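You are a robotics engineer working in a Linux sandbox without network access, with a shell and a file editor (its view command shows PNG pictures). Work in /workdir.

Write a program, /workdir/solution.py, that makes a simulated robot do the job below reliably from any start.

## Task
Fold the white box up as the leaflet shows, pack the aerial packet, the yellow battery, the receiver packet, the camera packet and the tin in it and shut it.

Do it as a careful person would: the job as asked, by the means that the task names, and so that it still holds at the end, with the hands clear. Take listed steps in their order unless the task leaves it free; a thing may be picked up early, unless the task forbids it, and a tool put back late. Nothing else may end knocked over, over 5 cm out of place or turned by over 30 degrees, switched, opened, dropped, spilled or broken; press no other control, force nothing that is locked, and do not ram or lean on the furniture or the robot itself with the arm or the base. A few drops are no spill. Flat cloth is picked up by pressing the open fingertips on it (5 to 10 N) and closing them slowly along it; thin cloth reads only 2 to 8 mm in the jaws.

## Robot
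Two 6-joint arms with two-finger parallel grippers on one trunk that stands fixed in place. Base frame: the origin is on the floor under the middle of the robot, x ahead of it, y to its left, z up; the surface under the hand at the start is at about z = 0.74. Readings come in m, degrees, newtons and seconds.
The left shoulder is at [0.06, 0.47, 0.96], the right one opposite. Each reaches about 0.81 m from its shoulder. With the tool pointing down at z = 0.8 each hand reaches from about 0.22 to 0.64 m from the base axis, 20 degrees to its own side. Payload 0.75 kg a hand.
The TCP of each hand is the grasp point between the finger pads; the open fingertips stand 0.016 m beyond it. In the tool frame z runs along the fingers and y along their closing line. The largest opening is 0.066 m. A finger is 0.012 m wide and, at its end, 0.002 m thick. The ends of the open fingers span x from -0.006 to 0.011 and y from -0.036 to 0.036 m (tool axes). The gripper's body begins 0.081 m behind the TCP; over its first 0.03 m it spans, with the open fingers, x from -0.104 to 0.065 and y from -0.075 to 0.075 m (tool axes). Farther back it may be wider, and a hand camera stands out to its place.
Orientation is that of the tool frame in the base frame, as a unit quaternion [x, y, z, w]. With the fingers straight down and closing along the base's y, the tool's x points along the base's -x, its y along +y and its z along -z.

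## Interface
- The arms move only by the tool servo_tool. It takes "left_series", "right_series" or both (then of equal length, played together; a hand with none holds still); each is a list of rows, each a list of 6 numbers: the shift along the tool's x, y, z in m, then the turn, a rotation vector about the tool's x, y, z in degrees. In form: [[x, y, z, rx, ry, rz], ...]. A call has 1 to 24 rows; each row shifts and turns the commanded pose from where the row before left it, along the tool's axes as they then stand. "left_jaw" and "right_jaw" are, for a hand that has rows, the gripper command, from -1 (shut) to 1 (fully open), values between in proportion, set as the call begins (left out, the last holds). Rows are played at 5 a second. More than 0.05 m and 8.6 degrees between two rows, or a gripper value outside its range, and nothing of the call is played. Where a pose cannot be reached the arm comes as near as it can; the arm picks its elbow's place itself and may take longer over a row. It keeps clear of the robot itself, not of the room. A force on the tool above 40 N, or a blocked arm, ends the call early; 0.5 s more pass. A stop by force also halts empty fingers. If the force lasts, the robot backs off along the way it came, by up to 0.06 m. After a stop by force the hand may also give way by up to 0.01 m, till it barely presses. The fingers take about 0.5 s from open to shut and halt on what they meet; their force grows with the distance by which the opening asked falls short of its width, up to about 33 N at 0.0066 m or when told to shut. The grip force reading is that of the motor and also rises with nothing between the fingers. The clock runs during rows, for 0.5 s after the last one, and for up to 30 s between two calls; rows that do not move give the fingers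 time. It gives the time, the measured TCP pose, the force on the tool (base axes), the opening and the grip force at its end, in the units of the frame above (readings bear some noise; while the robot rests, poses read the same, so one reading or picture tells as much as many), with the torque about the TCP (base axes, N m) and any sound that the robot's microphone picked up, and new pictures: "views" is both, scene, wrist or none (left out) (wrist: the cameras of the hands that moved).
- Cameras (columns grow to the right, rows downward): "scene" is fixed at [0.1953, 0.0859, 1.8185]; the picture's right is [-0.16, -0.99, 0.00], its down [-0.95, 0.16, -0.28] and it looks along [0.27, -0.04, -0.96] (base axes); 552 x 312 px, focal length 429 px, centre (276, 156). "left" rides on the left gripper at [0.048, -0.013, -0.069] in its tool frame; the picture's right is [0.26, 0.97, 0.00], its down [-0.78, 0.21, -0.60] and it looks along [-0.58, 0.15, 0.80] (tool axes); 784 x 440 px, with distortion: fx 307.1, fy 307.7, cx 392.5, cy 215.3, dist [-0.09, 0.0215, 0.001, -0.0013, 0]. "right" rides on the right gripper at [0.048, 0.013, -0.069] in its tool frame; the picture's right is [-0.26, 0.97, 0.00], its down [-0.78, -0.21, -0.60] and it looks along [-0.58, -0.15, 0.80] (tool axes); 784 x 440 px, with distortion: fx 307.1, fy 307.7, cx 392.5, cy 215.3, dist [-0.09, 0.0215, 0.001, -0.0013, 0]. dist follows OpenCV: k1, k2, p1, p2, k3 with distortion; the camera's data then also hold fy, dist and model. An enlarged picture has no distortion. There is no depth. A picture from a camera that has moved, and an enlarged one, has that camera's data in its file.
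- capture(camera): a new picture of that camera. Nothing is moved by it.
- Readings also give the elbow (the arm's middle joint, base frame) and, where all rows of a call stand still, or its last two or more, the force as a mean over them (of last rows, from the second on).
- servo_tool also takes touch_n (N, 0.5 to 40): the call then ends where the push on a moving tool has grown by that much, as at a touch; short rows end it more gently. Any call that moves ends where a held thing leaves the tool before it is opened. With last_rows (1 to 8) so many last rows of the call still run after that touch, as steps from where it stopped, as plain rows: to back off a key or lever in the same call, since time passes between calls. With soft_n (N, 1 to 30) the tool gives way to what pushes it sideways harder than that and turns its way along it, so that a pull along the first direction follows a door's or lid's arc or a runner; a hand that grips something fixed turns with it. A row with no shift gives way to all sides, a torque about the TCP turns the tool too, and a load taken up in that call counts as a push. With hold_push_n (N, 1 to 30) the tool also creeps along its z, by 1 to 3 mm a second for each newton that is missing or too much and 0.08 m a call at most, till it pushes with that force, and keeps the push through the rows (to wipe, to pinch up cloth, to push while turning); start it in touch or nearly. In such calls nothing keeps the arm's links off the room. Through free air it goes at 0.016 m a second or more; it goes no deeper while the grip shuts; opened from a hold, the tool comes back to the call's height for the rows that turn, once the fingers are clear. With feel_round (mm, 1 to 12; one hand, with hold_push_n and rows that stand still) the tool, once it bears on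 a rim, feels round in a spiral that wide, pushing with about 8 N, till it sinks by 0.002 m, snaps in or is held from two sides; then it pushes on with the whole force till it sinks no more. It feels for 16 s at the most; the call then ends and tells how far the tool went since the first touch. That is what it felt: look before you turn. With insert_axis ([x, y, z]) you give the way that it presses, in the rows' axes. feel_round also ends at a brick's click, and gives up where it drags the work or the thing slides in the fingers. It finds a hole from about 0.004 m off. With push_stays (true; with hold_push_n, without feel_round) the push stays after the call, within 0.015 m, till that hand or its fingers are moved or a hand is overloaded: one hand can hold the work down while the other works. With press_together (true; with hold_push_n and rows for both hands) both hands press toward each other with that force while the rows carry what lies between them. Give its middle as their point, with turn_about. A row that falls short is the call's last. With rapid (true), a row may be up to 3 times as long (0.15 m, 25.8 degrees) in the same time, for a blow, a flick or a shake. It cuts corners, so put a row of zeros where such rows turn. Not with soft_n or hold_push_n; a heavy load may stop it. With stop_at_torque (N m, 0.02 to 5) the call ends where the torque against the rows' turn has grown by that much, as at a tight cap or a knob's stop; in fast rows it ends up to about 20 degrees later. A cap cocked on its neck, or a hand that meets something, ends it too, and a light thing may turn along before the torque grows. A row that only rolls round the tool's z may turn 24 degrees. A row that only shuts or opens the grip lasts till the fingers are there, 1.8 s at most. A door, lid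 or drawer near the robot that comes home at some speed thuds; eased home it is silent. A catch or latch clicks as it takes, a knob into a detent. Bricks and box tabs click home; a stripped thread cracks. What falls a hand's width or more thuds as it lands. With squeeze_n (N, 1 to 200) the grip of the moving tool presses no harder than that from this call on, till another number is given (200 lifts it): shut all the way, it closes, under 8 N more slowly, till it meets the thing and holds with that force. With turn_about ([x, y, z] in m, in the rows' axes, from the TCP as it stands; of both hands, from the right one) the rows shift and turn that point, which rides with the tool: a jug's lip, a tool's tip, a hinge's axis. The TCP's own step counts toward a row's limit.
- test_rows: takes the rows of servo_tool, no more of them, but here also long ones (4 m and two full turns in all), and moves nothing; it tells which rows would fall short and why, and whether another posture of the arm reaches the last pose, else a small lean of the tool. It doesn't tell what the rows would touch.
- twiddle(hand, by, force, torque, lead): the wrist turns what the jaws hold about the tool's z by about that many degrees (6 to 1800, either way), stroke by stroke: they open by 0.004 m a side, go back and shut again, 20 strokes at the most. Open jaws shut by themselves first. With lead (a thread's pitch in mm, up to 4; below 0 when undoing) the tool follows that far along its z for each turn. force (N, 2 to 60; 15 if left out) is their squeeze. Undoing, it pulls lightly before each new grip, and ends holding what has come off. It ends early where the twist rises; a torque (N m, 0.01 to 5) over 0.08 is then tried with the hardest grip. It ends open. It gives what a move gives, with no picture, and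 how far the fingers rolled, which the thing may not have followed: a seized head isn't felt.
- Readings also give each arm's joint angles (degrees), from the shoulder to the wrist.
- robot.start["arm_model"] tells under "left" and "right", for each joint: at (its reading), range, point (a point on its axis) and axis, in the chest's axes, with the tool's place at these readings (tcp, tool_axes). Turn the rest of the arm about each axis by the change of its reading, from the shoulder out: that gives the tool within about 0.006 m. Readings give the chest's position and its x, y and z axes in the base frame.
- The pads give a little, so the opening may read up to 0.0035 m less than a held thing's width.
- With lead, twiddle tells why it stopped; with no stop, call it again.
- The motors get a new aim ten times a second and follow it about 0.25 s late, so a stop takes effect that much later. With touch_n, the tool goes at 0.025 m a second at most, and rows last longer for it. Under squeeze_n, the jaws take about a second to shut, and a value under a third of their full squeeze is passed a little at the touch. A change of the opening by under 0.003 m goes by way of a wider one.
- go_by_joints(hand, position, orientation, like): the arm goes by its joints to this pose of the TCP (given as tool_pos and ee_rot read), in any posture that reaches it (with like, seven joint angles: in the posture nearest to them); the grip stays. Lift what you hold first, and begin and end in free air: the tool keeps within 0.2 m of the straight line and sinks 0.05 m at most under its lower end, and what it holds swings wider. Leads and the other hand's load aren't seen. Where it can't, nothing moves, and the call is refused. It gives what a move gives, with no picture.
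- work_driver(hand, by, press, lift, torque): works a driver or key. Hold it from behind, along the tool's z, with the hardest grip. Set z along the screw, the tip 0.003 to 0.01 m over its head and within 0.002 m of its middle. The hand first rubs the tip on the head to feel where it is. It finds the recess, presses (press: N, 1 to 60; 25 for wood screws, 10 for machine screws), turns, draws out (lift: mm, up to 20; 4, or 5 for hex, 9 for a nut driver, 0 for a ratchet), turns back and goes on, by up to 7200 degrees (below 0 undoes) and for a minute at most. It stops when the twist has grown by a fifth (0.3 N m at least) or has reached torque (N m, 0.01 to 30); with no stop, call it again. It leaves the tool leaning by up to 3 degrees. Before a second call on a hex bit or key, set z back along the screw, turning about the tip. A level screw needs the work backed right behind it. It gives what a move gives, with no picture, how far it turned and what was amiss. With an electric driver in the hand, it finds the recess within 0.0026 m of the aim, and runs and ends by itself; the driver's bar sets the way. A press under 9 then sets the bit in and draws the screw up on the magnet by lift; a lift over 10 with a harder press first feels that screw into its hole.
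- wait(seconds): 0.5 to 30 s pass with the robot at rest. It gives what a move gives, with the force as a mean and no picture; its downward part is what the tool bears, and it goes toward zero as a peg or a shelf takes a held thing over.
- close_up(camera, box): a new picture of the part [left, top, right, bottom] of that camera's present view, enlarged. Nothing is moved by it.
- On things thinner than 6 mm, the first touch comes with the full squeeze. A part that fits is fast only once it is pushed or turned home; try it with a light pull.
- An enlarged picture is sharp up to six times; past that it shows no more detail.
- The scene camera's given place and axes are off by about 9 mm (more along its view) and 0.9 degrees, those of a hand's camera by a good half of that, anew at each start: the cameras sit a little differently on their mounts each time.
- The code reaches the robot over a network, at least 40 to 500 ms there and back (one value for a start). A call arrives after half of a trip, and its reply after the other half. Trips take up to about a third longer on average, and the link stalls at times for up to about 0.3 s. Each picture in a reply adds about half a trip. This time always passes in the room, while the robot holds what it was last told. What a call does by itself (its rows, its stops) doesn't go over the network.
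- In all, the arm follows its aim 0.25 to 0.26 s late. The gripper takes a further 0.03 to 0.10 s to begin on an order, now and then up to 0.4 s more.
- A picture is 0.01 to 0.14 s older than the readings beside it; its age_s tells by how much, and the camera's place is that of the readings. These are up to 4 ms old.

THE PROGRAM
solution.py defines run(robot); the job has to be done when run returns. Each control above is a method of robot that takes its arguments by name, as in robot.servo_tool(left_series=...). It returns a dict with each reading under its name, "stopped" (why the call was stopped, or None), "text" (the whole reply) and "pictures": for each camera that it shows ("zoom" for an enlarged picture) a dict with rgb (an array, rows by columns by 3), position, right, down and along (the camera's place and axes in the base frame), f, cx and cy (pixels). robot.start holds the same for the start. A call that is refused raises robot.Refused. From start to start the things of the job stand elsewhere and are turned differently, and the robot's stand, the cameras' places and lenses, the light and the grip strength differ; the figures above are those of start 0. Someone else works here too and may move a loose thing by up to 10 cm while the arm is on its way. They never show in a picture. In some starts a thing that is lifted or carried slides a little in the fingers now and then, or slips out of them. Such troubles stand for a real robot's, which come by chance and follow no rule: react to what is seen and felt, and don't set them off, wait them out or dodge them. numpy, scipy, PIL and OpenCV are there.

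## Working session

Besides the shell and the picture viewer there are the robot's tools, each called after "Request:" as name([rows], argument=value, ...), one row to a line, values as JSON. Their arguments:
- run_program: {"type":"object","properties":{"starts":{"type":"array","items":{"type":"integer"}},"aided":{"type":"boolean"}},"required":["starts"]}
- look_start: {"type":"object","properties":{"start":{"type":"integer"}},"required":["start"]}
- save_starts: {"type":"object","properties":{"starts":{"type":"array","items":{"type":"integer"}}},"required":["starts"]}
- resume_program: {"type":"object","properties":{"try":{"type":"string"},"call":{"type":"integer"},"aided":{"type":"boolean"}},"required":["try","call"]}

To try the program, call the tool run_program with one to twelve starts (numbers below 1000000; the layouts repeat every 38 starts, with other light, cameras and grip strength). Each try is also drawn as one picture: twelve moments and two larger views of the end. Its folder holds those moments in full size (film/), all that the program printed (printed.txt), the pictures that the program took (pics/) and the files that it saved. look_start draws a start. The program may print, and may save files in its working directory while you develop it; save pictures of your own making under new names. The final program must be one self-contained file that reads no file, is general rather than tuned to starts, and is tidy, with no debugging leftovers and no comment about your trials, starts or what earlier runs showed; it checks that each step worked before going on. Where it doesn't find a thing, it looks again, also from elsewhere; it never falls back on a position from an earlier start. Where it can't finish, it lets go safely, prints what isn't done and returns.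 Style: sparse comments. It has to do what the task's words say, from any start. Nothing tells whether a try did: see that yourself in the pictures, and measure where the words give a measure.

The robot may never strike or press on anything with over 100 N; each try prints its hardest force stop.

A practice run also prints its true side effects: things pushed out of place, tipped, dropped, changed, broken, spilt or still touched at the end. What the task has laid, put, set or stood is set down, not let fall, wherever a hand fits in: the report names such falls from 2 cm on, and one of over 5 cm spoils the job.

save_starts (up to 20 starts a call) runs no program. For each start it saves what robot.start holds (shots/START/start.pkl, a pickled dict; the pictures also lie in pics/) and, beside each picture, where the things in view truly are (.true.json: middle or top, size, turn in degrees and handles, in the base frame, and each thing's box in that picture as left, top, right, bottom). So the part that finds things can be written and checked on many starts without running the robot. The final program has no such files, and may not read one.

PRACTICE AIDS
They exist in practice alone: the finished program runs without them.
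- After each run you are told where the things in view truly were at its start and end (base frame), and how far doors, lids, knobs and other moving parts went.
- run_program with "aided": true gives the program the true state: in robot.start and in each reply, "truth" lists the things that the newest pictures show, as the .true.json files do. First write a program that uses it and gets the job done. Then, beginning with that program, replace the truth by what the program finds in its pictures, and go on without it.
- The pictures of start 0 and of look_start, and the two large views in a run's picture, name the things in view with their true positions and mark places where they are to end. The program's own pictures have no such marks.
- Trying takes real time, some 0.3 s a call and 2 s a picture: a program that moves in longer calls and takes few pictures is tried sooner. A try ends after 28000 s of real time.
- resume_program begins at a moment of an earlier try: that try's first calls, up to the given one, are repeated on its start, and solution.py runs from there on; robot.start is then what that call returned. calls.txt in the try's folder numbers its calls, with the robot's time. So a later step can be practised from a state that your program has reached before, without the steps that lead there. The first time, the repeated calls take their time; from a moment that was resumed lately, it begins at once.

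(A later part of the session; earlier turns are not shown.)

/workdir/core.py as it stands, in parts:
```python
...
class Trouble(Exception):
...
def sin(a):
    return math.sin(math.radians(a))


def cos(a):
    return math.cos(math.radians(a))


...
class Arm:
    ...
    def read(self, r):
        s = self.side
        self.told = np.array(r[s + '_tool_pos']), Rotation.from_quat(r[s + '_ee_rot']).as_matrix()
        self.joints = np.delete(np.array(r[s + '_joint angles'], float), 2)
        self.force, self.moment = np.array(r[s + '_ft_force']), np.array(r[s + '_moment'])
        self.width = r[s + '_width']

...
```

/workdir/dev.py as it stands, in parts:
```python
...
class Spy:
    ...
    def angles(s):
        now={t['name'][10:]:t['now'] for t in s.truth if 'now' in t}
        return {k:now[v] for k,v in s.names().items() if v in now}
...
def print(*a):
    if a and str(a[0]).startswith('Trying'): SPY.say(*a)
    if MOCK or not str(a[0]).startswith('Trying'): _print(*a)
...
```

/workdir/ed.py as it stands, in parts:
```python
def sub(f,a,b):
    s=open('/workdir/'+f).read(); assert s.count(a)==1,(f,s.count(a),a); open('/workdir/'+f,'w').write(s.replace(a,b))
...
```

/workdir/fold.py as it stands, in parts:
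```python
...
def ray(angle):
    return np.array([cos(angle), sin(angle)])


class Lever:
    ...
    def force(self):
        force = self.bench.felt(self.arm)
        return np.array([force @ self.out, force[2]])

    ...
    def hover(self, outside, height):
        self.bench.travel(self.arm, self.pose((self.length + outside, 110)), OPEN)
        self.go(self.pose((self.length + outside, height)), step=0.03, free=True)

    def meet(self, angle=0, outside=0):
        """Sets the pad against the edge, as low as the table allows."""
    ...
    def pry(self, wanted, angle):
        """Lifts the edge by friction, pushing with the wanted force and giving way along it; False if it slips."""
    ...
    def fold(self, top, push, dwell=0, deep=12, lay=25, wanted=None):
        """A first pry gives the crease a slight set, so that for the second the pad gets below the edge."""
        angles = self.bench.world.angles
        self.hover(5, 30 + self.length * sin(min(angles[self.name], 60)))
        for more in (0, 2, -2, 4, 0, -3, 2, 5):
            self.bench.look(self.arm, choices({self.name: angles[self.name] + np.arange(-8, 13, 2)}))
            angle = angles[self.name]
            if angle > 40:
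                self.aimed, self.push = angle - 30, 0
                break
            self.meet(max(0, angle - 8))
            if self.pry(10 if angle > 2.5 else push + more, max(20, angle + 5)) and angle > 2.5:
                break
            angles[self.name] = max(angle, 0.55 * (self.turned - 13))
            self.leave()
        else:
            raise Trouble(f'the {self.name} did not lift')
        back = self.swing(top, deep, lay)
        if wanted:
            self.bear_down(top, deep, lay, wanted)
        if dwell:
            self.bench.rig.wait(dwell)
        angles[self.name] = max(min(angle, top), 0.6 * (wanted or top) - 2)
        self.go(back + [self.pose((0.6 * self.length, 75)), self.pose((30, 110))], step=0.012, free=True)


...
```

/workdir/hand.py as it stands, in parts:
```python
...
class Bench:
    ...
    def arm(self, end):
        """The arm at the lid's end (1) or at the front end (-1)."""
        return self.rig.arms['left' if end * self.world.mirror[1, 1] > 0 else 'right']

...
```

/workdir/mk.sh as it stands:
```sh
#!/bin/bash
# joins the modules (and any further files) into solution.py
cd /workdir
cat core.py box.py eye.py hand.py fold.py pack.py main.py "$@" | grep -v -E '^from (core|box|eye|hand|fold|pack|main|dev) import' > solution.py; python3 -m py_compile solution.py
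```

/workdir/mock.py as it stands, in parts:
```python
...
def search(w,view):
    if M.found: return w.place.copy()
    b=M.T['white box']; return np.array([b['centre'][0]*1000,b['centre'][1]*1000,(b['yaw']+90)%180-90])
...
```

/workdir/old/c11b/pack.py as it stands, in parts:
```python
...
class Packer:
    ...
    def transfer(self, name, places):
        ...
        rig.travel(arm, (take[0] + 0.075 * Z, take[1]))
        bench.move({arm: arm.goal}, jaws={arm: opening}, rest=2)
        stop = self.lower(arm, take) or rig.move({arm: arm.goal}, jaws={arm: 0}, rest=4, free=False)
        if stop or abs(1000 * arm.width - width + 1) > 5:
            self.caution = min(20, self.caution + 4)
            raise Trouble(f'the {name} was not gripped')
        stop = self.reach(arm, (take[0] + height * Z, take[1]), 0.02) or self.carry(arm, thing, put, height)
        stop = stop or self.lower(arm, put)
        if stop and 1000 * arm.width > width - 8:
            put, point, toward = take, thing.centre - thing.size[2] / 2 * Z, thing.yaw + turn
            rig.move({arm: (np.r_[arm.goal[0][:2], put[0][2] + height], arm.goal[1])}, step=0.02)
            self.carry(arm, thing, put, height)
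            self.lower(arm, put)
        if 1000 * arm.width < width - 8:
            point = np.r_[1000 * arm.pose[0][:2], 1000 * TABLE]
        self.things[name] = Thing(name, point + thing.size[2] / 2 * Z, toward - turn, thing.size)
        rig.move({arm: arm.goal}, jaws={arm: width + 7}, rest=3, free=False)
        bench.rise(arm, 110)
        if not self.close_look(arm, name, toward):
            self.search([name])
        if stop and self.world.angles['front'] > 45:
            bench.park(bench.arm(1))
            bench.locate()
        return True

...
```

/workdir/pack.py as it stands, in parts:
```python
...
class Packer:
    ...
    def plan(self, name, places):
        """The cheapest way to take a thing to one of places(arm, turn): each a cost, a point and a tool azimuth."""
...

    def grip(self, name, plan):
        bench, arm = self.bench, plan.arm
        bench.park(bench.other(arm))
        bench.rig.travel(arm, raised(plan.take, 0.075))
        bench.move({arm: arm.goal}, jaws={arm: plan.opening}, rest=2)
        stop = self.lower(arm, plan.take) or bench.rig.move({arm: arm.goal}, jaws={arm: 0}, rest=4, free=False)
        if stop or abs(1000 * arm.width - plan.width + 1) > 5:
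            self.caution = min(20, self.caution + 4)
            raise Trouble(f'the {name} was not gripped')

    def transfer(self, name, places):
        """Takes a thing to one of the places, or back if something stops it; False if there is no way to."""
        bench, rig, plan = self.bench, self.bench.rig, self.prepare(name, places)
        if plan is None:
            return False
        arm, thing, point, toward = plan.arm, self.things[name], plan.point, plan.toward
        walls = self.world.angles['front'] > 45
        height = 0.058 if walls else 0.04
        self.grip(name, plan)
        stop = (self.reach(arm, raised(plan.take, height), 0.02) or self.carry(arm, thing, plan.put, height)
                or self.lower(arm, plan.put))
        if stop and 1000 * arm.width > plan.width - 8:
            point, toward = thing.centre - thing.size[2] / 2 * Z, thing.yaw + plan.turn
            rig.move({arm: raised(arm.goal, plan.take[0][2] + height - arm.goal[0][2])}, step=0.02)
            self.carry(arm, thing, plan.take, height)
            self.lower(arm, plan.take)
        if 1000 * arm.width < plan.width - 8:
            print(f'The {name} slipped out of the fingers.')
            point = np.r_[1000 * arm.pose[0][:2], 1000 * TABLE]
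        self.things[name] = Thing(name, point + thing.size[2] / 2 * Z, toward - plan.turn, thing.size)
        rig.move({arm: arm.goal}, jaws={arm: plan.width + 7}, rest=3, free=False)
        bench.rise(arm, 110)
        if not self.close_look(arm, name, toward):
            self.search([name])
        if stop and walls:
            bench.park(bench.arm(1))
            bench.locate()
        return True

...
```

```bash
cd /workdir; cat box.py; cat eye.py
```

```text
from core import *

# ---------------------------------------------------------------- the box
# Its frame: origin under the middle of the floor, y toward the lid, z up; millimetres.

CARD = 3.0


def both(half):
    return half + [(-x, y) for x, y in half[::-1]]


def blank():
    """Each panel: its parent, a point of its crease, its outward direction and its outline in the flat."""
    panels = {
        'floor': (None, None, None, both([(101.5, -81.7), (101.5, 81.6)])),
        'front': ('floor', (0, -81.7), -Y, both([(103.1, -81.7), (103.1, -129.6)])),
        'rim': ('front', (0, -129.6), -Y, both([(99, -129.6), (98.6, -136.5)])),
        'inner': ('rim', (0, -136.5), -Y, both([(98.6, -136.5), (96, -182.7), (73.4, -182.7), (71.5, -185.6),
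                                                (40.5, -185.6), (38.7, -182.7)])),
        'back': ('floor', (0, 81.6), Y, both([(101.9, 81.6), (101.9, 129.6)])),
        'lid': ('back', (0, 129.6), Y, both([(97.9, 129.6), (97.9, 282.6)])),
        'flap': ('lid', (0, 282.6), Y, both([(92.7, 282.6), (80.8, 322.8)]))}
    for s, name in ((-1, 'near'), (1, 'far')):
        for part, parent, crease, out, outline in (
                ('side', 'floor', (101.5, 0), s * X, [(101.5, -78.3), (149.7, -78.3), (149.7, 78.3), (101.5, 78.3)]),
                ('front ear', name + ' side', (0, -78.3), -Y,
                 [(105.1, -78.3), (105.1, -138.4), (138, -138.4), (147.8, -118.5), (147.8, -78.3)]),
                ('back ear', name + ' side', (0, 78.3), Y,
                 [(105.1, 78.3), (105.1, 133.7), (138, 133.7), (147.8, 113.6), (147.8, 78.3)]),
                ('wing', 'lid', (97.1, 0), s * X, [(97.1, 136.6), (105.6, 138), (113.1, 142.6), (120.8, 151.2),
                                                  (129.1, 164.1), (137.4, 180.1), (137.4, 260.8), (97.1, 276.6)])):
            panels[name + ' ' + part] = (parent, (s * crease[0], crease[1]), out, [(s * x, y) for x, y in outline])
    return panels


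PANELS = blank()


def spin(axis, angle):
    return rexp(unit(axis) * math.radians(angle))


def panel_frame(name, angles):
    """Turn and shift that take a panel from the flat blank to its folded place."""
    parent, crease, out, _ = PANELS[name]
    if parent is None:
        return np.eye(3), np.zeros(3)
    R, p = panel_frame(parent, angles)
    Q = spin(np.cross(out, Z), angles[name])
    pivot = np.array([*crease, CARD / 2])
    return R @ Q, p + R @ (pivot - Q @ pivot)
from box import *

# ---------------------------------------------------------------- seeing

# Colours as log(red / green) and log(green / blue), counted from the table's.
COLOURS = {'table': (0, 0), 'tape': (0.1, 0.07), 'white': (-0.2, -0.3), 'slate': (-0.42, -0.5),
           'aerial packet': (0.73, -0.35), 'yellow battery': (-0.08, 0.6), 'receiver packet': (0.32, 0.28),
           'camera packet': (-0.64, -0.8), 'tin': (-1.1, 0.17)}


def grown(mask, size):
    return cv2.dilate(mask.astype(np.uint8), np.ones((size, size), np.uint8))


class View:
    """A hand camera's picture and its lens. Poses of cameras are in millimetres."""

    def __init__(self, picture, arm):
        self.side, self.joints, self.width = arm.side, arm.joints, arm.width
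        self.soft = cv2.GaussianBlur(picture['rgb'].astype(np.float32), (0, 0), 0.7)
        self.focal = np.array([picture['f'], picture.get('fy', picture['f'])])
        self.centre = np.array([picture['cx'], picture['cy']]) - 0.5
        self.dist = np.array(picture.get('dist', np.zeros(5)), float)
        self.open = np.ones(self.soft.shape[:2], np.uint8)

    def project(self, points, pose):
        d = (points - pose[0]) @ pose[1]
        x, y = np.moveaxis(d[..., :2] / np.maximum(d[..., 2:], 1e-3), -1, 0)
        k1, k2, p1, p2, _ = self.dist
        r = np.minimum(x * x + y * y, 4)
        g = 1 + k1 * r + k2 * r * r
        bent = np.stack([x * g + 2 * p1 * x * y + p2 * (r + 2 * x * x),
                         y * g + p1 * (r + 2 * y * y) + 2 * p2 * x * y], -1)
        return self.centre + self.focal * bent

    def on_level(self, pixel, pose, height):
        K = np.array([[self.focal[0], 0, self.centre[0]], [0, self.focal[1], self.centre[1]], [0, 0, 1]])
        ray = pose[1] @ np.r_[cv2.undistortPoints(np.array([[pixel]], float), K, self.dist)[0, 0], 1]
        return pose[0] + ray * (height - pose[0][2]) / ray[2]

    def mask_fingers(self, mount):
        for s in (-1, 1):
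            corners = [(x, s * (self.width * 500 + y), 17 - d) for d in np.linspace(0, 75, 16)
                       for x in (-3 - 0.37 * d, 9 + 0.22 * d) for y in (0.1 * min(d, 35) - 1, 3 + 0.46 * d)]
            outline = np.clip(self.project(np.array(corners), mount), -3000, 3000).astype(np.int32)
            cv2.fillConvexPoly(self.open, cv2.convexHull(outline), 0)
        self.open = cv2.erode(self.open, np.ones((7, 7), np.uint8), borderValue=0)

    @staticmethod
    def sample(image, pixels):
        at = np.clip(np.round(pixels), 0, np.array(image.shape[1::-1]) - 1).astype(int)
        return image[at[..., 1], at[..., 0]]

    def shows(self, pixels):
        return self.sample(self.open, pixels) > 0

    def chroma(self):
        return -np.diff(np.log(self.soft + 10) + 0.15 * np.square(np.maximum(self.soft - 190, 0) / 55), axis=2)

    def table_colour(self):
        """The chroma of the brown that prevails in the picture."""
        chroma = self.chroma()
        return np.median(chroma[(chroma > [0.08, 0.15]).all(2) & (self.soft[..., 0] > 50)], axis=0)

    def masks(self, tint):
        chroma = self.chroma() - tint
        nearest = np.argmin([np.square(chroma - np.float32(c)).sum(2) for c in COLOURS.values()], axis=0)
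        masks = {name: (nearest == i) & (self.soft.max(2) > 20) for i, name in enumerate(COLOURS)}
        masks['table'] |= masks['tape']
        masks['white'] &= self.soft[..., 2] > 1.1 * np.median(self.soft[..., 2][masks['table']])
        return masks

    def patches(self, mask):
        """The outlines of a mask's largest patches that show whole."""
        solid = cv2.morphologyEx(mask.astype(np.uint8), cv2.MORPH_OPEN, np.ones((2, 2), np.uint8), anchor=(0, 0))
        mask = mask & (grown(solid, 3) > 0)
        _, labels, stats, _ = cv2.connectedComponentsWithStats(grown(mask, 5))
        for i in 1 + np.argsort(-stats[1:, cv2.CC_STAT_AREA])[:3]:
            outline = cv2.convexHull(np.argwhere(mask & (labels == i))[:, ::-1].astype(np.int32))[:, 0]
            if cv2.contourArea(outline) > 150 and self.shows(outline).all():
                yield outline.astype(float)

    def across(self, points, along, out, pose):
        """Pixels of edge points, the unit normals there, and how a point's shift moves it along its normal."""
        uv = self.project(points, pose)
        slopes = np.stack([self.project(points + 0.05 * e, pose) - uv for e in np.eye(3)], -1) / 0.05
        t = np.einsum('nij,nj->ni', slopes, along)
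        n = np.c_[t[:, 1], -t[:, 0]] / (np.linalg.norm(t, axis=1)[:, None] + 1e-9)
        n *= np.sign(np.einsum('ni,nij,nj->n', n, slopes, out))[:, None]
        return uv, n, np.einsum('ni,nij->nj', n, slopes)

    def profiles(self, uv, n, reach):
        at = (uv[:, None] + np.arange(-reach, reach + 1)[None, :, None] * n[:, None]).astype(np.float32)
        return cv2.remap(self.soft, at[..., 0], at[..., 1], cv2.INTER_LINEAR, borderMode=cv2.BORDER_REPLICATE)


def peak(score, slope):
    """Per row: the best column, refined on the slope and counted from the middle, and its score."""
    i = np.arange(len(score))
    k = np.clip(score.argmax(1), 2, score.shape[1] - 3)
    k = k - 1 + np.stack([slope[i, k + d] for d in (-1, 0, 1)], 1).argmax(1)
    a, b, c = (slope[i, k + d] for d in (-1, 0, 1))
    return k - score.shape[1] // 2 + np.clip(0.5 * (a - c) / np.minimum(a - 2 * b + c, -1e-6), -1, 1), score.max(1)


def solve(J, miss, weight, prior, offset):
    """One step of weighted least squares against a prior's precision; also the covariance that is left."""
    cover = np.linalg.inv(J.T @ (J * weight[:, None]) + prior)
    return cover @ (J.T @ (weight * miss) - prior @ offset), cover


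def given_mount(side):
    s = SIGN[side]
    return np.array([47.8, 12.7 * s, -68.8]), frame([-0.5767, -0.1532 * s, 0.8025], np.array([-0.2562 * s, 0.9666, 0]))


def finger_edges(width):
    """Points on the outline of the fingertips in the tool frame, with their directions and outward normals."""
    lines = [((-0.4, 0, 15.8), (1, 0, 0), 7, Z), ((-2.6, 0.2, 13.8), (-0.37, 0.1, -1), 20, -X),
             ((8.9, 3.4, 11.8), (0.2, 0.455, -1), 18, X)]
    rows = []
    for mirror in np.array([(1, -1, 1), (1, 1, 1)]):
        for start, way, length, normal in lines:
            rows += [(mirror * (start + 500 * width * Y + t * np.array(way)), mirror * way, normal)
                     for t in np.linspace(0, length, 8)]
    return np.swapaxes(rows, 0, 1)


def find_mount(view):
    """How many points of the fingers' outline fit, and the camera's pose in the tool frame that makes them fit."""
    given, (points, along, out) = given_mount(view.side), finger_edges(view.width)
    best, prior = (0, given), np.diag(np.array([5, 4, 6, 0.003, 0.003, 0.005]) ** -2)
    for guess in ((0, 0, 0), (6, 0, 0), (-6, 0, 0), (0, 0, 8), (0, 0, -8)):
        x = np.r_[guess, 0.0, 0, 0]
        for reach in (35, 25, 15, 10, 6, 4, 4):
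            pose = given[0] + x[:3], rexp(x[3:]) @ given[1]
            uv, n, g = view.across(points, along, out, pose)
            grey = view.profiles(uv, n, reach + 2).mean(2)
            miss, score = peak(np.log((grey[:, 4:] + 12) / (grey[:, :-4] + 12)), grey[:, 3:-1] - grey[:, 1:-3])
            J, loose = np.c_[-g, np.cross(g, points - pose[0])], max(0.4, reach / 4 - 1)
            x += solve(J, miss, (score > 0.3) / (loose ** 2 + miss ** 2), prior, x)[0]
        hits = ((score > 0.3) & (abs(miss) < 0.8)).sum()
        best = max(best, (hits, (given[0] + x[:3], rexp(x[3:]) @ given[1])), key=lambda c: c[0])
    return best


NAMES = list(PANELS)


def cut_edges():
    """Points along the blank's cut edges: panel number (twice), place, direction and outward normal."""
    shapes = {name: np.array(panel[3], np.float32) for name, panel in PANELS.items()}
    rows = []
    for i, (name, shape) in enumerate(shapes.items()):
        joined = [shapes[k] for k in PANELS if PANELS[k][0] == name or PANELS[name][0] == k]
        for a, b in zip(shape.astype(float), np.roll(shape, -1, 0).astype(float)):
            length = np.linalg.norm(b - a)
            t = (b - a) / length
            n = np.array([t[1], -t[0]])
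            n *= -cv2.pointPolygonTest(shape, tuple((a + b) / 2 + 0.5 * n), False)
            count = int(length / 5)
            for k in range(count if length > 8 else 0):
                p = a + t * (2 + (length - 4) * (k + 0.5) / count)
                if all(cv2.pointPolygonTest(other, tuple(p + 0.5 * n), True) < -0.7 for other in joined):
                    rows.append([i, i, *p, 0, *t, 0, *n, 0])
    return rows


def slot_edges():
    """The same for the two slots in the floor."""
    sides = [[0, 0, s * x, y, 0, *X, 0, out, 0]
             for s in (-1, 1) for x in range(42, 72, 7) for y, out in ((-77.7, 1), (-73, -1))]
    ends = [[0, 0, s * x, -75.3, 0, *Y, s * out, 0, 0] for s in (-1, 1) for x, out in ((37.6, 1), (74.4, -1))]
    return sides + ends


def crease_edges():
    """The same for either side of each crease, with the number of the panel beyond it in second place."""
    rows = []
    for i, (parent, crease, out, outline) in list(enumerate(PANELS.values()))[1:]:
        along, corners = np.cross(Z, out), np.c_[outline, np.zeros(len(outline))] - [*crease, 0]
        span = corners[corners @ out < 1] @ along
        for t in np.arange(span.min() + 4, span.max() - 3, 7):
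            for pair, way in (((i, NAMES.index(parent)), -out), ((NAMES.index(parent), i), out)):
                rows.append([*pair, *([*crease, 0] + t * along + 0.5 * way), *along, *way])
    return rows


EDGES = np.array(cut_edges() + slot_edges() + crease_edges())


def carried(name):
    """The panels that turn with this one."""
    return [name] + [k for child in NAMES if PANELS[child][0] == name for k in carried(child)]


def among(owner, names):
    return np.isin(owner, [NAMES.index(k) for name in names for k in carried(name)])


def outline_masks():
    masks = np.zeros((len(NAMES), 540, 320), np.uint8)
    for mask, name in zip(masks, NAMES):
        cv2.fillPoly(mask, [np.round(np.array(PANELS[name][3]) + [160, 200]).astype(np.int32)], 1)
    return masks


MASKS = outline_masks()


def hidden(points, eye, frames, owners=None):
    """Which points lie behind a panel other than their owners, seen from the eye."""
    covered = np.zeros(len(points), bool)
    for i, (R, p) in enumerate(frames):
        a, b = (eye - p) @ R, (points - p) @ R
        for face in (0.2, CARD - 0.2):
            t = (face - a[2]) / (b[:, 2] - a[2] + 1e-9)
            hit = np.clip(np.round(a[:2] + t[:, None] * (b[:, :2] - a[:2]) + [160, 200]), 0, [319, 539]).astype(int)
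            within = MASKS[i, hit[:, 1], hit[:, 0]] > 0
            covered |= (t > 0) & (t < 0.995) & within & (owners is None or (owners != i).all(1))
    return covered


class Edges:
    """The points of the box's cut edges and outline that a camera should see, for given crease angles."""

    def __init__(self, view, pose, angles, balls, skip=()):
        self.view, self.pose, self.frames = view, pose, [panel_frame(name, angles) for name in NAMES]
        owners, (flat, along, out) = EDGES[:, :2].astype(int), np.split(EDGES[:, 2:], 3, axis=1)
        owner, beyond = owners.T
        turns, shifts = (np.array([f[k] for f in self.frames]) for k in (0, 1))
        R = turns[owner]
        points = np.einsum('nij,nj->ni', R, flat) + shifts[owner]
        far = np.linalg.norm(points - pose[0], axis=1)
        facing, next_facing = ((((pose[0] - points) * turns[k, :, 2]).sum(1) - CARD / 2) / far for k in (owner, beyond))
        points += CARD * (facing > -0.12)[:, None] * R[:, :, 2]
        out = np.where(abs(facing[:, None]) < 0.12, -Z, out)
        shown = ((points - pose[0]) @ pose[1][:, 2] > 0.45 * far) & view.shows(view.project(points, pose))
        shown &= ~among(owner, skip) & ((owner == beyond) | (facing < -0.15) & (next_facing > 0.03))
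        shown[shown] = ~hidden(points[shown], pose[0], self.frames, owners[shown])
        shown[shown] = ~behind(points[shown], pose[0], balls)
        self.points, self.owner = points[shown], owner[shown]
        along, out = (np.einsum('nij,nj->ni', R[shown], v[shown]) for v in (along, out))
        self.pixels, self.normals, self.slopes = view.across(self.points, along, out, pose)

    def jacobian(self, moves, names):
        """How the points move across their edges with the camera's moves and with these creases."""
        J = [np.c_[-self.slopes, np.cross(self.slopes, self.points - self.pose[0])] @ moves]
        for name in names:
            R, p = self.frames[NAMES.index(name)]
< truncated lines 303-388 >
...  return view.sample(mask, pixels) & view.shows(pixels) & ((GRID - pose[0]) @ pose[1][:, 2] > 0)


def outlines(angles):
    """Each panel's corners in the box frame."""
    frames = {name: panel_frame(name, angles) for name in NAMES}
    return {name: np.array([(x, y, CARD / 2) for x, y in PANELS[name][3]]) @ R.T + p for name, (R, p) in frames.items()}


def border_points(angles, count):
    """So many points along each side of each panel."""
    return np.vstack([np.linspace(shape, np.roll(shape, 1, 0), count).reshape(-1, 3)
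                      for shape in outlines(angles).values()])


def match_outline(white, brown, shapes, eye, centre, yaws):
    """The place and turn at which the shapes, seen from the eye, part white from brown best."""
    best, half = (-np.inf, None), 90
    signed = white.astype(np.float32) - brown
    for yaw in yaws:
        mask = np.zeros((2 * half + 1,) * 2, np.float32)
        for shape in shapes:
            corners = shape @ rz(yaw).T + centre
            corners = eye + (corners - eye) * ((centre[2] - eye[2]) / (corners[:, 2] - eye[2]))[:, None]
            cv2.fillPoly(mask, [np.round((corners - centre)[:, 1::-1] / CELL + half).astype(np.int32)], 1)
        score = cv2.filter2D(signed, -1, mask - cv2.GaussianBlur(mask, (0, 0), 4), borderType=cv2.BORDER_CONSTANT)
        score -= cv2.filter2D(brown.astype(np.float32), -1, 0.05 * mask, borderType=cv2.BORDER_CONSTANT)
        i = np.unravel_index(np.where(WITHIN, score, -np.inf).argmax(), score.shape)
        best = max(best, (score[i], np.r_[GRID[i][:2], yaw]), key=lambda c: c[0])
    return best[1]


# ---------------------------------------------------------------- the things and the props

SIZES = {'aerial packet': (96, 24, 22), 'yellow battery': (64, 30, 21), 'receiver packet': (54, 38, 20),
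         'camera packet': (48, 36, 22), 'tin': (43, 43, 22)}
BEARINGS = np.array([(cos(a), sin(a)) for a in range(0, 360, 15)])


class Thing:
    """One of the things to pack: its middle (mm, base frame), the turn of its length, and its size as it lies."""

    def __init__(self, name, centre, yaw, size):
        self.name, self.centre, self.yaw, self.size = name, np.array(centre, float), yaw, np.array(size, float)
        self.round = name == 'tin' and size[0] == size[1]

    def corners(self):
        flat = BEARINGS if self.round else [(1, 1), (-1, 1), (-1, -1), (1, -1)]
        return np.array([(x, y, z) for z in (-1, 1) for x, y in flat]) * self.size / 2 @ rz(self.yaw).T + self.centre

    def edges(self):
        top = np.split(self.corners(), 2)[1]
        return top if self.round else np.linspace(top, np.roll(top, 1, 0), 10)[1:].reshape(-1, 3)

    def covers(self, point):
        return (abs((point - self.centre) @ rz(self.yaw))[:2] < self.size[:2] / 2).all()


def fit_thing(name, view, pose, outline, level):
    """The thing whose outline comes nearest to a patch of its colour, and the misfit in millimetres."""
    length, width, height = SIZES[name]
    extent = (outline @ BEARINGS.T).max(0)
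    best = (np.inf, None)
    for handicap, size in ((0, (length, width, height)), (0.7, (length, height, width))):
        middle = view.on_level(outline.mean(0), pose, level + size[2] / 2)
        scale = (middle - pose[0]) @ pose[1][:, 2] / view.focal[0]

        def misses(x):
            corners = Thing(name, middle + [x[0], x[1], 0], x[2], size).corners()
            return np.r_[((view.project(corners, pose) @ BEARINGS.T).max(0) + x[3] - extent) * scale, x[3] * scale]

        def evenness(yaw):
            miss = misses([0, 0, yaw, 0])[:-1]
            return np.square(miss + np.roll(miss, len(miss) // 2)).sum()

        found = least_squares(misses, [0, 0, min(range(0, 180, 12), key=evenness), 0], diff_step=0.01, max_nfev=20)
        thing = Thing(name, middle + [*found.x[:2], 0], found.x[2], size)
        best = min(best, (handicap + math.sqrt(np.square(found.fun).mean()), thing), key=lambda c: c[0])
    return best


def trace_packet(name, view, pose, warm):
    """The packet whose top shows best as a rectangle of edges round white letters on a warm ground, or None.

    Strong light or sheen bleaches an orange top to the table's colour."""
    length, width, height = SIZES[name]
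    cell, half, level = 1.5, 220, 1000 * TABLE + height + CARD / 2
    middle = np.r_[np.clip(pose[0] + 80 * pose[1][:, 2], [300, -400, 0], [500, 400, 0])[:2], level]
    steps = cell * np.arange(-half, half + 1)
    points = middle + np.stack(np.meshgrid(steps, steps, [0]), -1)[:, :, 0]
    pixels = view.project(points, pose).astype(np.float32)
    shade = cv2.remap(np.log(view.soft + 10), pixels, None, cv2.INTER_LINEAR, borderMode=cv2.BORDER_REPLICATE)
    shown = view.shows(pixels) & (abs(points[..., 0] - 430) < 200) & ((points - pose[0]) @ pose[1][:, 2] > 0)
    layers, best = np.dstack([shade, view.sample(warm, pixels) - 9.0 * ~shown]).astype(np.float32), (0.42, None)
    a, b = round(length / cell / 2), round(width / cell / 2)
    for yaw in range(0, 180, 4):
        turned = cv2.warpAffine(layers, cv2.getRotationMatrix2D((half, half), yaw, 1), (2 * half + 1,) * 2)
        ends, sides = (np.tanh(np.linalg.norm(cv2.Sobel(turned[..., :3], -1, k, 1 - k), axis=2) / 0.4) for k in (1, 0))
        ends, sides = cv2.blur(ends - sides, (1, 2 * b - 5)), cv2.blur(sides - ends, (2 * a - 5, 1))
        score = np.min([np.roll(ends, s * a, 1) for s in (-1, 1)] + [np.roll(sides, s * b, 0) for s in (-1, 1)], axis=0)
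        score *= cv2.blur(turned[..., 3], (2 * a + 1, 2 * b + 1)) > 0.6
        row, column = np.unravel_index(score.argmax(), score.shape)
        if score.max() > best[0]:
            top = cv2.getRectSubPix(turned[..., 2].copy(), (2 * a - 7, 2 * b - 7), (float(column), float(row)))
            ground, letters = np.percentile(top, [50, 92])
            if letters - ground > 0.12:
                centre = middle + rz(yaw) @ [steps[column], steps[row], -height / 2]
                best = score.max(), Thing(name, centre, yaw, SIZES[name])
    return best[1]


# For each: its depth, width and height, how far it leans back, and a corner and two sides of the white sheet on it.
PROPS = {'leaflet': ((200, 420, 297), 27, [(0, -210, 0), (0, 420, 0), (0, 0, 297)]),
         'parcel': ((220, 300, 150), 0, [(4, -94, 150), (4, 114, 0), (77, -3, 0)])}


class Prop:
    """A block on the table that is not to be touched. Its place is the middle of its front foot, and its turn."""

    def __init__(self, name, place):
        self.name, self.place = name, np.array(place, float)
        self.size, lean, self.sheet = map(np.array, PROPS[name])
        self.R, self.foot = rz(place[2]) @ ry(lean), np.r_[place[:2], 1000 * TABLE]

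    def border(self):
        """Points just outside and just inside the edge of its sheet, counted from its foot."""
        corner, a, b = self.sheet
        t = np.linspace(0.06, 0.94, 14)[:, None]
        edges = [(corner + t * u + far * v, (2 * far - 1) * unit(v)) for u, v in ((a, b), (b, a)) for far in (0, 1)]
        offsets = np.tile([7, 3], 7)[:, None]
        return np.array([np.vstack([points + s * offsets * out for points, out in edges]) for s in (1, -1)]) @ self.R.T

    def front(self):
        """The line that fingertips have to stay short of, as the hand is wider higher up."""
        along = np.linspace(-0.5, 0.5, 60)[:, None] * self.size[1] * self.R[:, 1]
        return (self.foot + 72 * self.R[:, 2] - 33 * X + along)[:, :2]

    def distance(self, points):
        local = (points - self.foot) @ self.R - self.size * [0.5, 0, 0.5]
        beyond = abs(local) - self.size / 2
        return np.linalg.norm(np.maximum(beyond, 0), axis=-1) + np.minimum(beyond.max(-1), 0)


class World:
    """What is known of the arms' joint offsets, the box's place and angles, and the things around it."""

    PARTS = {'left': slice(0, 6), 'right': slice(6, 12)}

    def __init__(self, rig):
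        self.rig = rig
        self.state = np.r_[np.zeros(12), 400, 0, 0]
        self.cover = np.diag(np.square([0.7, 0.7, 0.7, 2.5, 2, 2.5] * 2 + [1, 1, 1]))
        self.angles = dict.fromkeys(NAMES, 0.0)
        self.mirror = np.eye(3)
        self.mounts, self.clearest, self.tints, self.things = {}, {}, {}, {}

    @property
    def place(self):
        return self.state[12:]

    @property
    def origin(self):
        return np.r_[self.place[:2], TABLE * 1000]

    @property
    def R(self):
        return rz(self.place[2]) @ self.mirror

    def to_base(self, points):
        return self.origin + np.asarray(points, float) @ self.R.T

    def to_box(self, points):
        return (points - self.origin) @ self.R

    def loosen(self, shift, turn):
        """The box may have moved by about so many millimetres and degrees."""
        self.cover[12:, 12:] += np.diag(np.square([shift, shift, turn]))

    def shift_contents(self, before):
        """The things in the box have come along with it from its former place."""
        for thing in self.things.values():
            local = (thing.centre - [*before[:2], 0]) @ rz(before[2])
            if self.angles['front'] > 45 and (abs(local[:2]) < [100, 80]).all():
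                thing.centre = rz(self.place[2]) @ local + [*self.place[:2], 0]
                thing.yaw += self.place[2] - before[2]

    def camera(self, view, state=None):
        p, R = forward(view.side, view.joints + (self.state if state is None else state)[self.PARTS[view.side]])
        mount = self.mounts[view.side]
        return p * 1000 + R @ mount[0], R @ mount[1]

    def in_box(self, pose, place):
        turn = self.mirror @ rz(place[2]).T
        return turn @ (pose[0] - [*place[:2], TABLE * 1000]), turn @ pose[1]

    def fit(self, view, doubt=None, angles=None, guess=None, skip=()):
        def place(x):
            state = self.state + x[:15]
            p, R = self.camera(view, state)
            return self.in_box((p + x[15:18], rexp(np.radians(x[18:])) @ R), state[12:])

        cover = np.diag(np.square([0] * 15 + [0.7] * 3 + [0.25] * 3))
        cover[:15, :15] = self.cover
        angles = {**self.angles, **(angles or {})}
        return Fit(view, place, cover, angles, doubt or {}, self.other_hand(view), guess, skip)

    def other_hand(self, view):
        return np.c_[self.to_box(1000 * view.balls[:, :3]), 1000 * view.balls[:, 3]]

    def scan(self, view, options):
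        """The fit for the best of some options for crease angles; those near what was expected count a little more."""
        def surprise(angles):
            return 0.08 * sum(abs(angles[name] - self.angles[name]) for name in names)

        def misfit(angles):
            return surprise(angles) - Edges(view, fixed.pose, {**self.angles, **angles}, balls).support()

        names, balls = list(options[0]), self.other_hand(view)
        fixed = self.fit(view, skip=names)
        if fixed.count < 30:
            fixed = self.fit(view, dict.fromkeys(names, 4))
        options = options + [{name: self.angles[name] for name in names}]
        best = sorted(options, key=misfit)[:3]
        fits = [self.fit(view, dict.fromkeys(names, 3), option, fixed.pose) for option in best]
        return max(fits, key=lambda fit: fit.edges.support(1.5) - surprise(fit.angles))

    def accept(self, fit):
        self.state, self.cover = self.state + fit.change[:15], fit.cover[:15, :15]
        self.angles.update(fit.angles)
        for side, arm in self.rig.arms.items():
            arm.correct(self.state[self.PARTS[side]])

    def search(self, view):
        """Where the box seems to lie in a wide view, whatever was thought before."""
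        pose, masks = self.camera(view), view.masks(self.tints[view.side])
        shapes = [shape @ self.mirror for shape in outlines(self.angles).values()]
        white, brown = (from_above(view, pose, masks[k]) for k in ('white', 'table'))
        x, y, yaw = match_outline(white, brown, shapes, pose[0], self.origin, range(-90, 90, 6))
        return match_outline(white, brown, shapes, pose[0], np.r_[x, y, TABLE * 1000], yaw + np.arange(-4, 5, 2))

    def footprint(self, place, margin):
        """The cells of the table within a margin of the box, if it lay at this place."""
        mask = np.ones(GRID.shape[:2], np.uint8)
        for shape in outlines(self.angles).values():
            corners = (shape @ (rz(place[2]) @ self.mirror).T)[:, :2] + place[:2] - GRID[0, 0, :2]
            cv2.fillPoly(mask, [np.round(corners[:, ::-1] / CELL).astype(np.int32)], 0)
        return cv2.distanceTransform(mask, cv2.DIST_L2, 5) * CELL < margin

    def spot_prop(self, name, views):
        """The prop whose sheet shows best as white within brown, and how much of its border bears that out."""
        def scores(feet, yaw):
            points, total = feet[:, None, None] + Prop(name, (0, 0, yaw)).border(), 0
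            for view, brown in zip(views, browns):
                pixels = view.project(points, self.camera(view))
                outside, inside = np.moveaxis(view.sample(brown, pixels), 1, 0)
                total += ((np.clip(outside - inside, -0.25, 0.25) / 0.25 - 0.2) * view.shows(pixels).all(1)).sum(1)
            return total

        def best(xs, ys, yaws):
            feet = np.array([(x, y, 1000 * TABLE) for x in xs for y in ys])
            table = np.array([scores(feet, yaw) for yaw in yaws])
            i, j = np.unravel_index(table.argmax(), table.shape)
            return Prop(name, (*feet[j, :2], yaws[i])), table.max()

        browns, fine = [view.chroma().sum(2) for view in views], np.arange(-8, 9, 2)
        x, y, yaw = best(np.arange(490, 780, 8), np.arange(-560, 561, 8), np.arange(-24, 25, 4))[0].place
        return best(x + fine, y + fine, yaw + fine / 2)

    def spot_things(self, view, wanted=()):
        """The things that show whole in a picture. The orange one, if it is wanted, is also sought by its edges."""
        pose, masks, seen = self.camera(view), view.masks(self.tints[view.side]), {}
        for name in SIZES:
            fits = []
            for outline in view.patches(masks[name]):
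                x, y, _ = self.to_box(view.on_level(outline.mean(0), pose, TABLE * 1000 + 12))
                level = TABLE * 1000 + CARD * (abs(x) < 100 and -80 < y < 280)
                misfit, thing = fit_thing(name, view, pose, outline, level)
                if misfit < 2.6 and min(np.linalg.norm(thing.centre - 1000 * p) for p in SHOULDER.values()) < 800:
                    fits.append((misfit, thing))
            if fits:
                seen[name] = min(fits, key=lambda c: c[0])[1]
        for name in {'receiver packet'} & set(wanted) - set(seen):
            thing = trace_packet(name, view, pose, masks[name] | masks['table'])
            others = [other for other in {**self.things, **seen}.values() if other.name != name]
            if thing and all(np.linalg.norm(other.centre - thing.centre) > 26 for other in others):
                seen[name] = thing
        return seen
```

```bash
cd /workdir; python3 - <<'E'
import glob,re,collections,math
res=collections.defaultdict(list)
for r in sorted(glob.glob('runs/06[2369]_*/log.txt')):
    L=open(r).read().split('\n')
    for i,l in enumerate(L):
        m=re.search(r' pry (near side|far side|near wing|far wing|flap|lid|front) \(([^,]+), (.+)\) (True) turned (-?\d+)',l)
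        if m:
            parts=[p for p in L[i-1].split('|') if 'w6' in p]
            if not parts: continue
            F=[int(x) for x in re.search(r'F\[([^\]]*)\]',parts[0]).group(1).split()]
            k=m.group(1); a=math.radians(int(m.group(5)))
            u={'near':-F[0],'far ':F[0],'flap':F[1],'lid':F[1],'fron':-F[1]}[k[:4]]
            res[k].append(round(u*math.cos(a)+F[2]*math.sin(a)))
for k,v in res.items(): print(k,sorted(collections.Counter(v).items()))
E
```

```text
far side [(5, 1), (6, 1), (8, 2), (9, 21), (10, 18), (11, 9), (12, 8), (13, 15), (14, 9), (15, 5), (16, 1)]
near side [(6, 2), (7, 2), (8, 9), (9, 15), (10, 12), (11, 13), (12, 9), (13, 8), (14, 14), (15, 7), (16, 1)]
far wing [(4, 2), (8, 3), (9, 26), (10, 14), (11, 5), (12, 4), (13, 13), (14, 17), (15, 11), (16, 6), (17, 1)]
near wing [(-2, 2), (0, 2), (5, 1), (6, 2), (7, 1), (8, 9), (9, 16), (10, 12), (11, 10), (12, 12), (13, 12), (14, 9), (15, 1), (16, 3), (17, 1)]
flap [(5, 1), (6, 1), (7, 5), (8, 11), (9, 17), (10, 6), (11, 5), (12, 1), (14, 5), (15, 4), (16, 18), (17, 14), (18, 2), (19, 2), (20, 1)]
lid [(1, 2), (2, 2), (3, 1), (4, 5), (5, 4), (6, 1), (7, 6), (8, 13), (9, 10), (10, 1)]
```

```bash
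cd /workdir; mkdir -p old/c12 && cp core.py box.py eye.py hand.py fold.py pack.py main.py old/c12/; python3 - <<'E'
from ed import *
sub('fold.py','''        self.hover(5, 30 + self.length * sin(min(angles[self.name], 60)))
        for more in (0, 2, -2, 4, 0, -3, 2, 5):
''','''        self.hover(5, 30 + self.length * sin(min(angles[self.name], 60)))
        farthest = angles[self.name] + 5
        for more in (0, 2, -2, 4, 0, -3, 2, 5):
''')
sub('fold.py','''            self.meet(max(0, angle - 8))
            if self.pry(10 if angle > 2.5 else push + more, max(20, angle + 5)) and angle > 2.5:
                break
            angles[self.name] = max(angle, 0.55 * (self.turned - 13))
''','''            self.meet(max(0, angle - 8))
            has_set = angle > 2.5 and farthest > 15
            lifted = self.pry(10 if has_set else push + more, max(20, angle + 5))
            if has_set and lifted and self.force() @ ray(self.turned) > 2:
                break
            angles[self.name], farthest = max(angle, 0.55 * (self.turned - 13)), max(farthest, self.turned)
''')
sub('pack.py','''    def grip(self, name, plan):
        bench, arm''','''    def grip(self, name, plan):
        """Returns the thing's width in the jaws; one that lies on its narrow side may have looked flat."""
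        bench, arm''')
sub('pack.py','''        if stop or abs(1000 * arm.width - plan.width + 1) > 5:
            self.caution = min(20, self.caution + 4)
            raise Trouble(f'the {name} was not gripped')
''','''        for width, leeway in ((plan.width, 5), (self.things[name].size[2], 3)):
            if not stop and abs(1000 * arm.width + 1 - width) <= leeway:
                return width
        self.caution = min(20, self.caution + 4)
        raise Trouble(f'the {name} was not gripped')
''')
sub('pack.py','''        self.grip(name, plan)
''','''        width = self.grip(name, plan)
''')
sub('pack.py','if stop and 1000 * arm.width > plan.width - 8:','if stop and 1000 * arm.width > width - 8:')
sub('pack.py','if 1000 * arm.width < plan.width - 8:','if 1000 * arm.width < width - 8:')
sub('pack.py','jaws={arm: plan.width + 7}','jaws={arm: width + 7}')
E
grep -n "plan.width" pack.py; ./mk.sh dev.py; (OMP_NUM_THREADS=1 python3 mock.py 0 24 7 2>&1 | tail -8)
```

```text
147:        for width, leeway in ((plan.width, 5), (self.things[name].size[2], 3)):
0 calls 712 time 1060 pictures 55 cpu 13 [] transfers 7
24 calls 747 time 1105 pictures 58 cpu 12 ['no truth for tin', 'no truth for tin'] transfers 8
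7 calls 744 time 1103 pictures 58 cpu 13 [] transfers 9
```

```bash
cd /workdir; ./mk.sh; wc solution.py; grep -n -E "pickle|open\(|CFG|SPY|truth|/workdir" solution.py; md5sum solution.py; cp solution.py old/final_a.py
```

```text
  2263  13772 111596 solution.py
2229:        def measure_open():
06b2df0cfa55561c88470d63ed3f9509  solution.py
```

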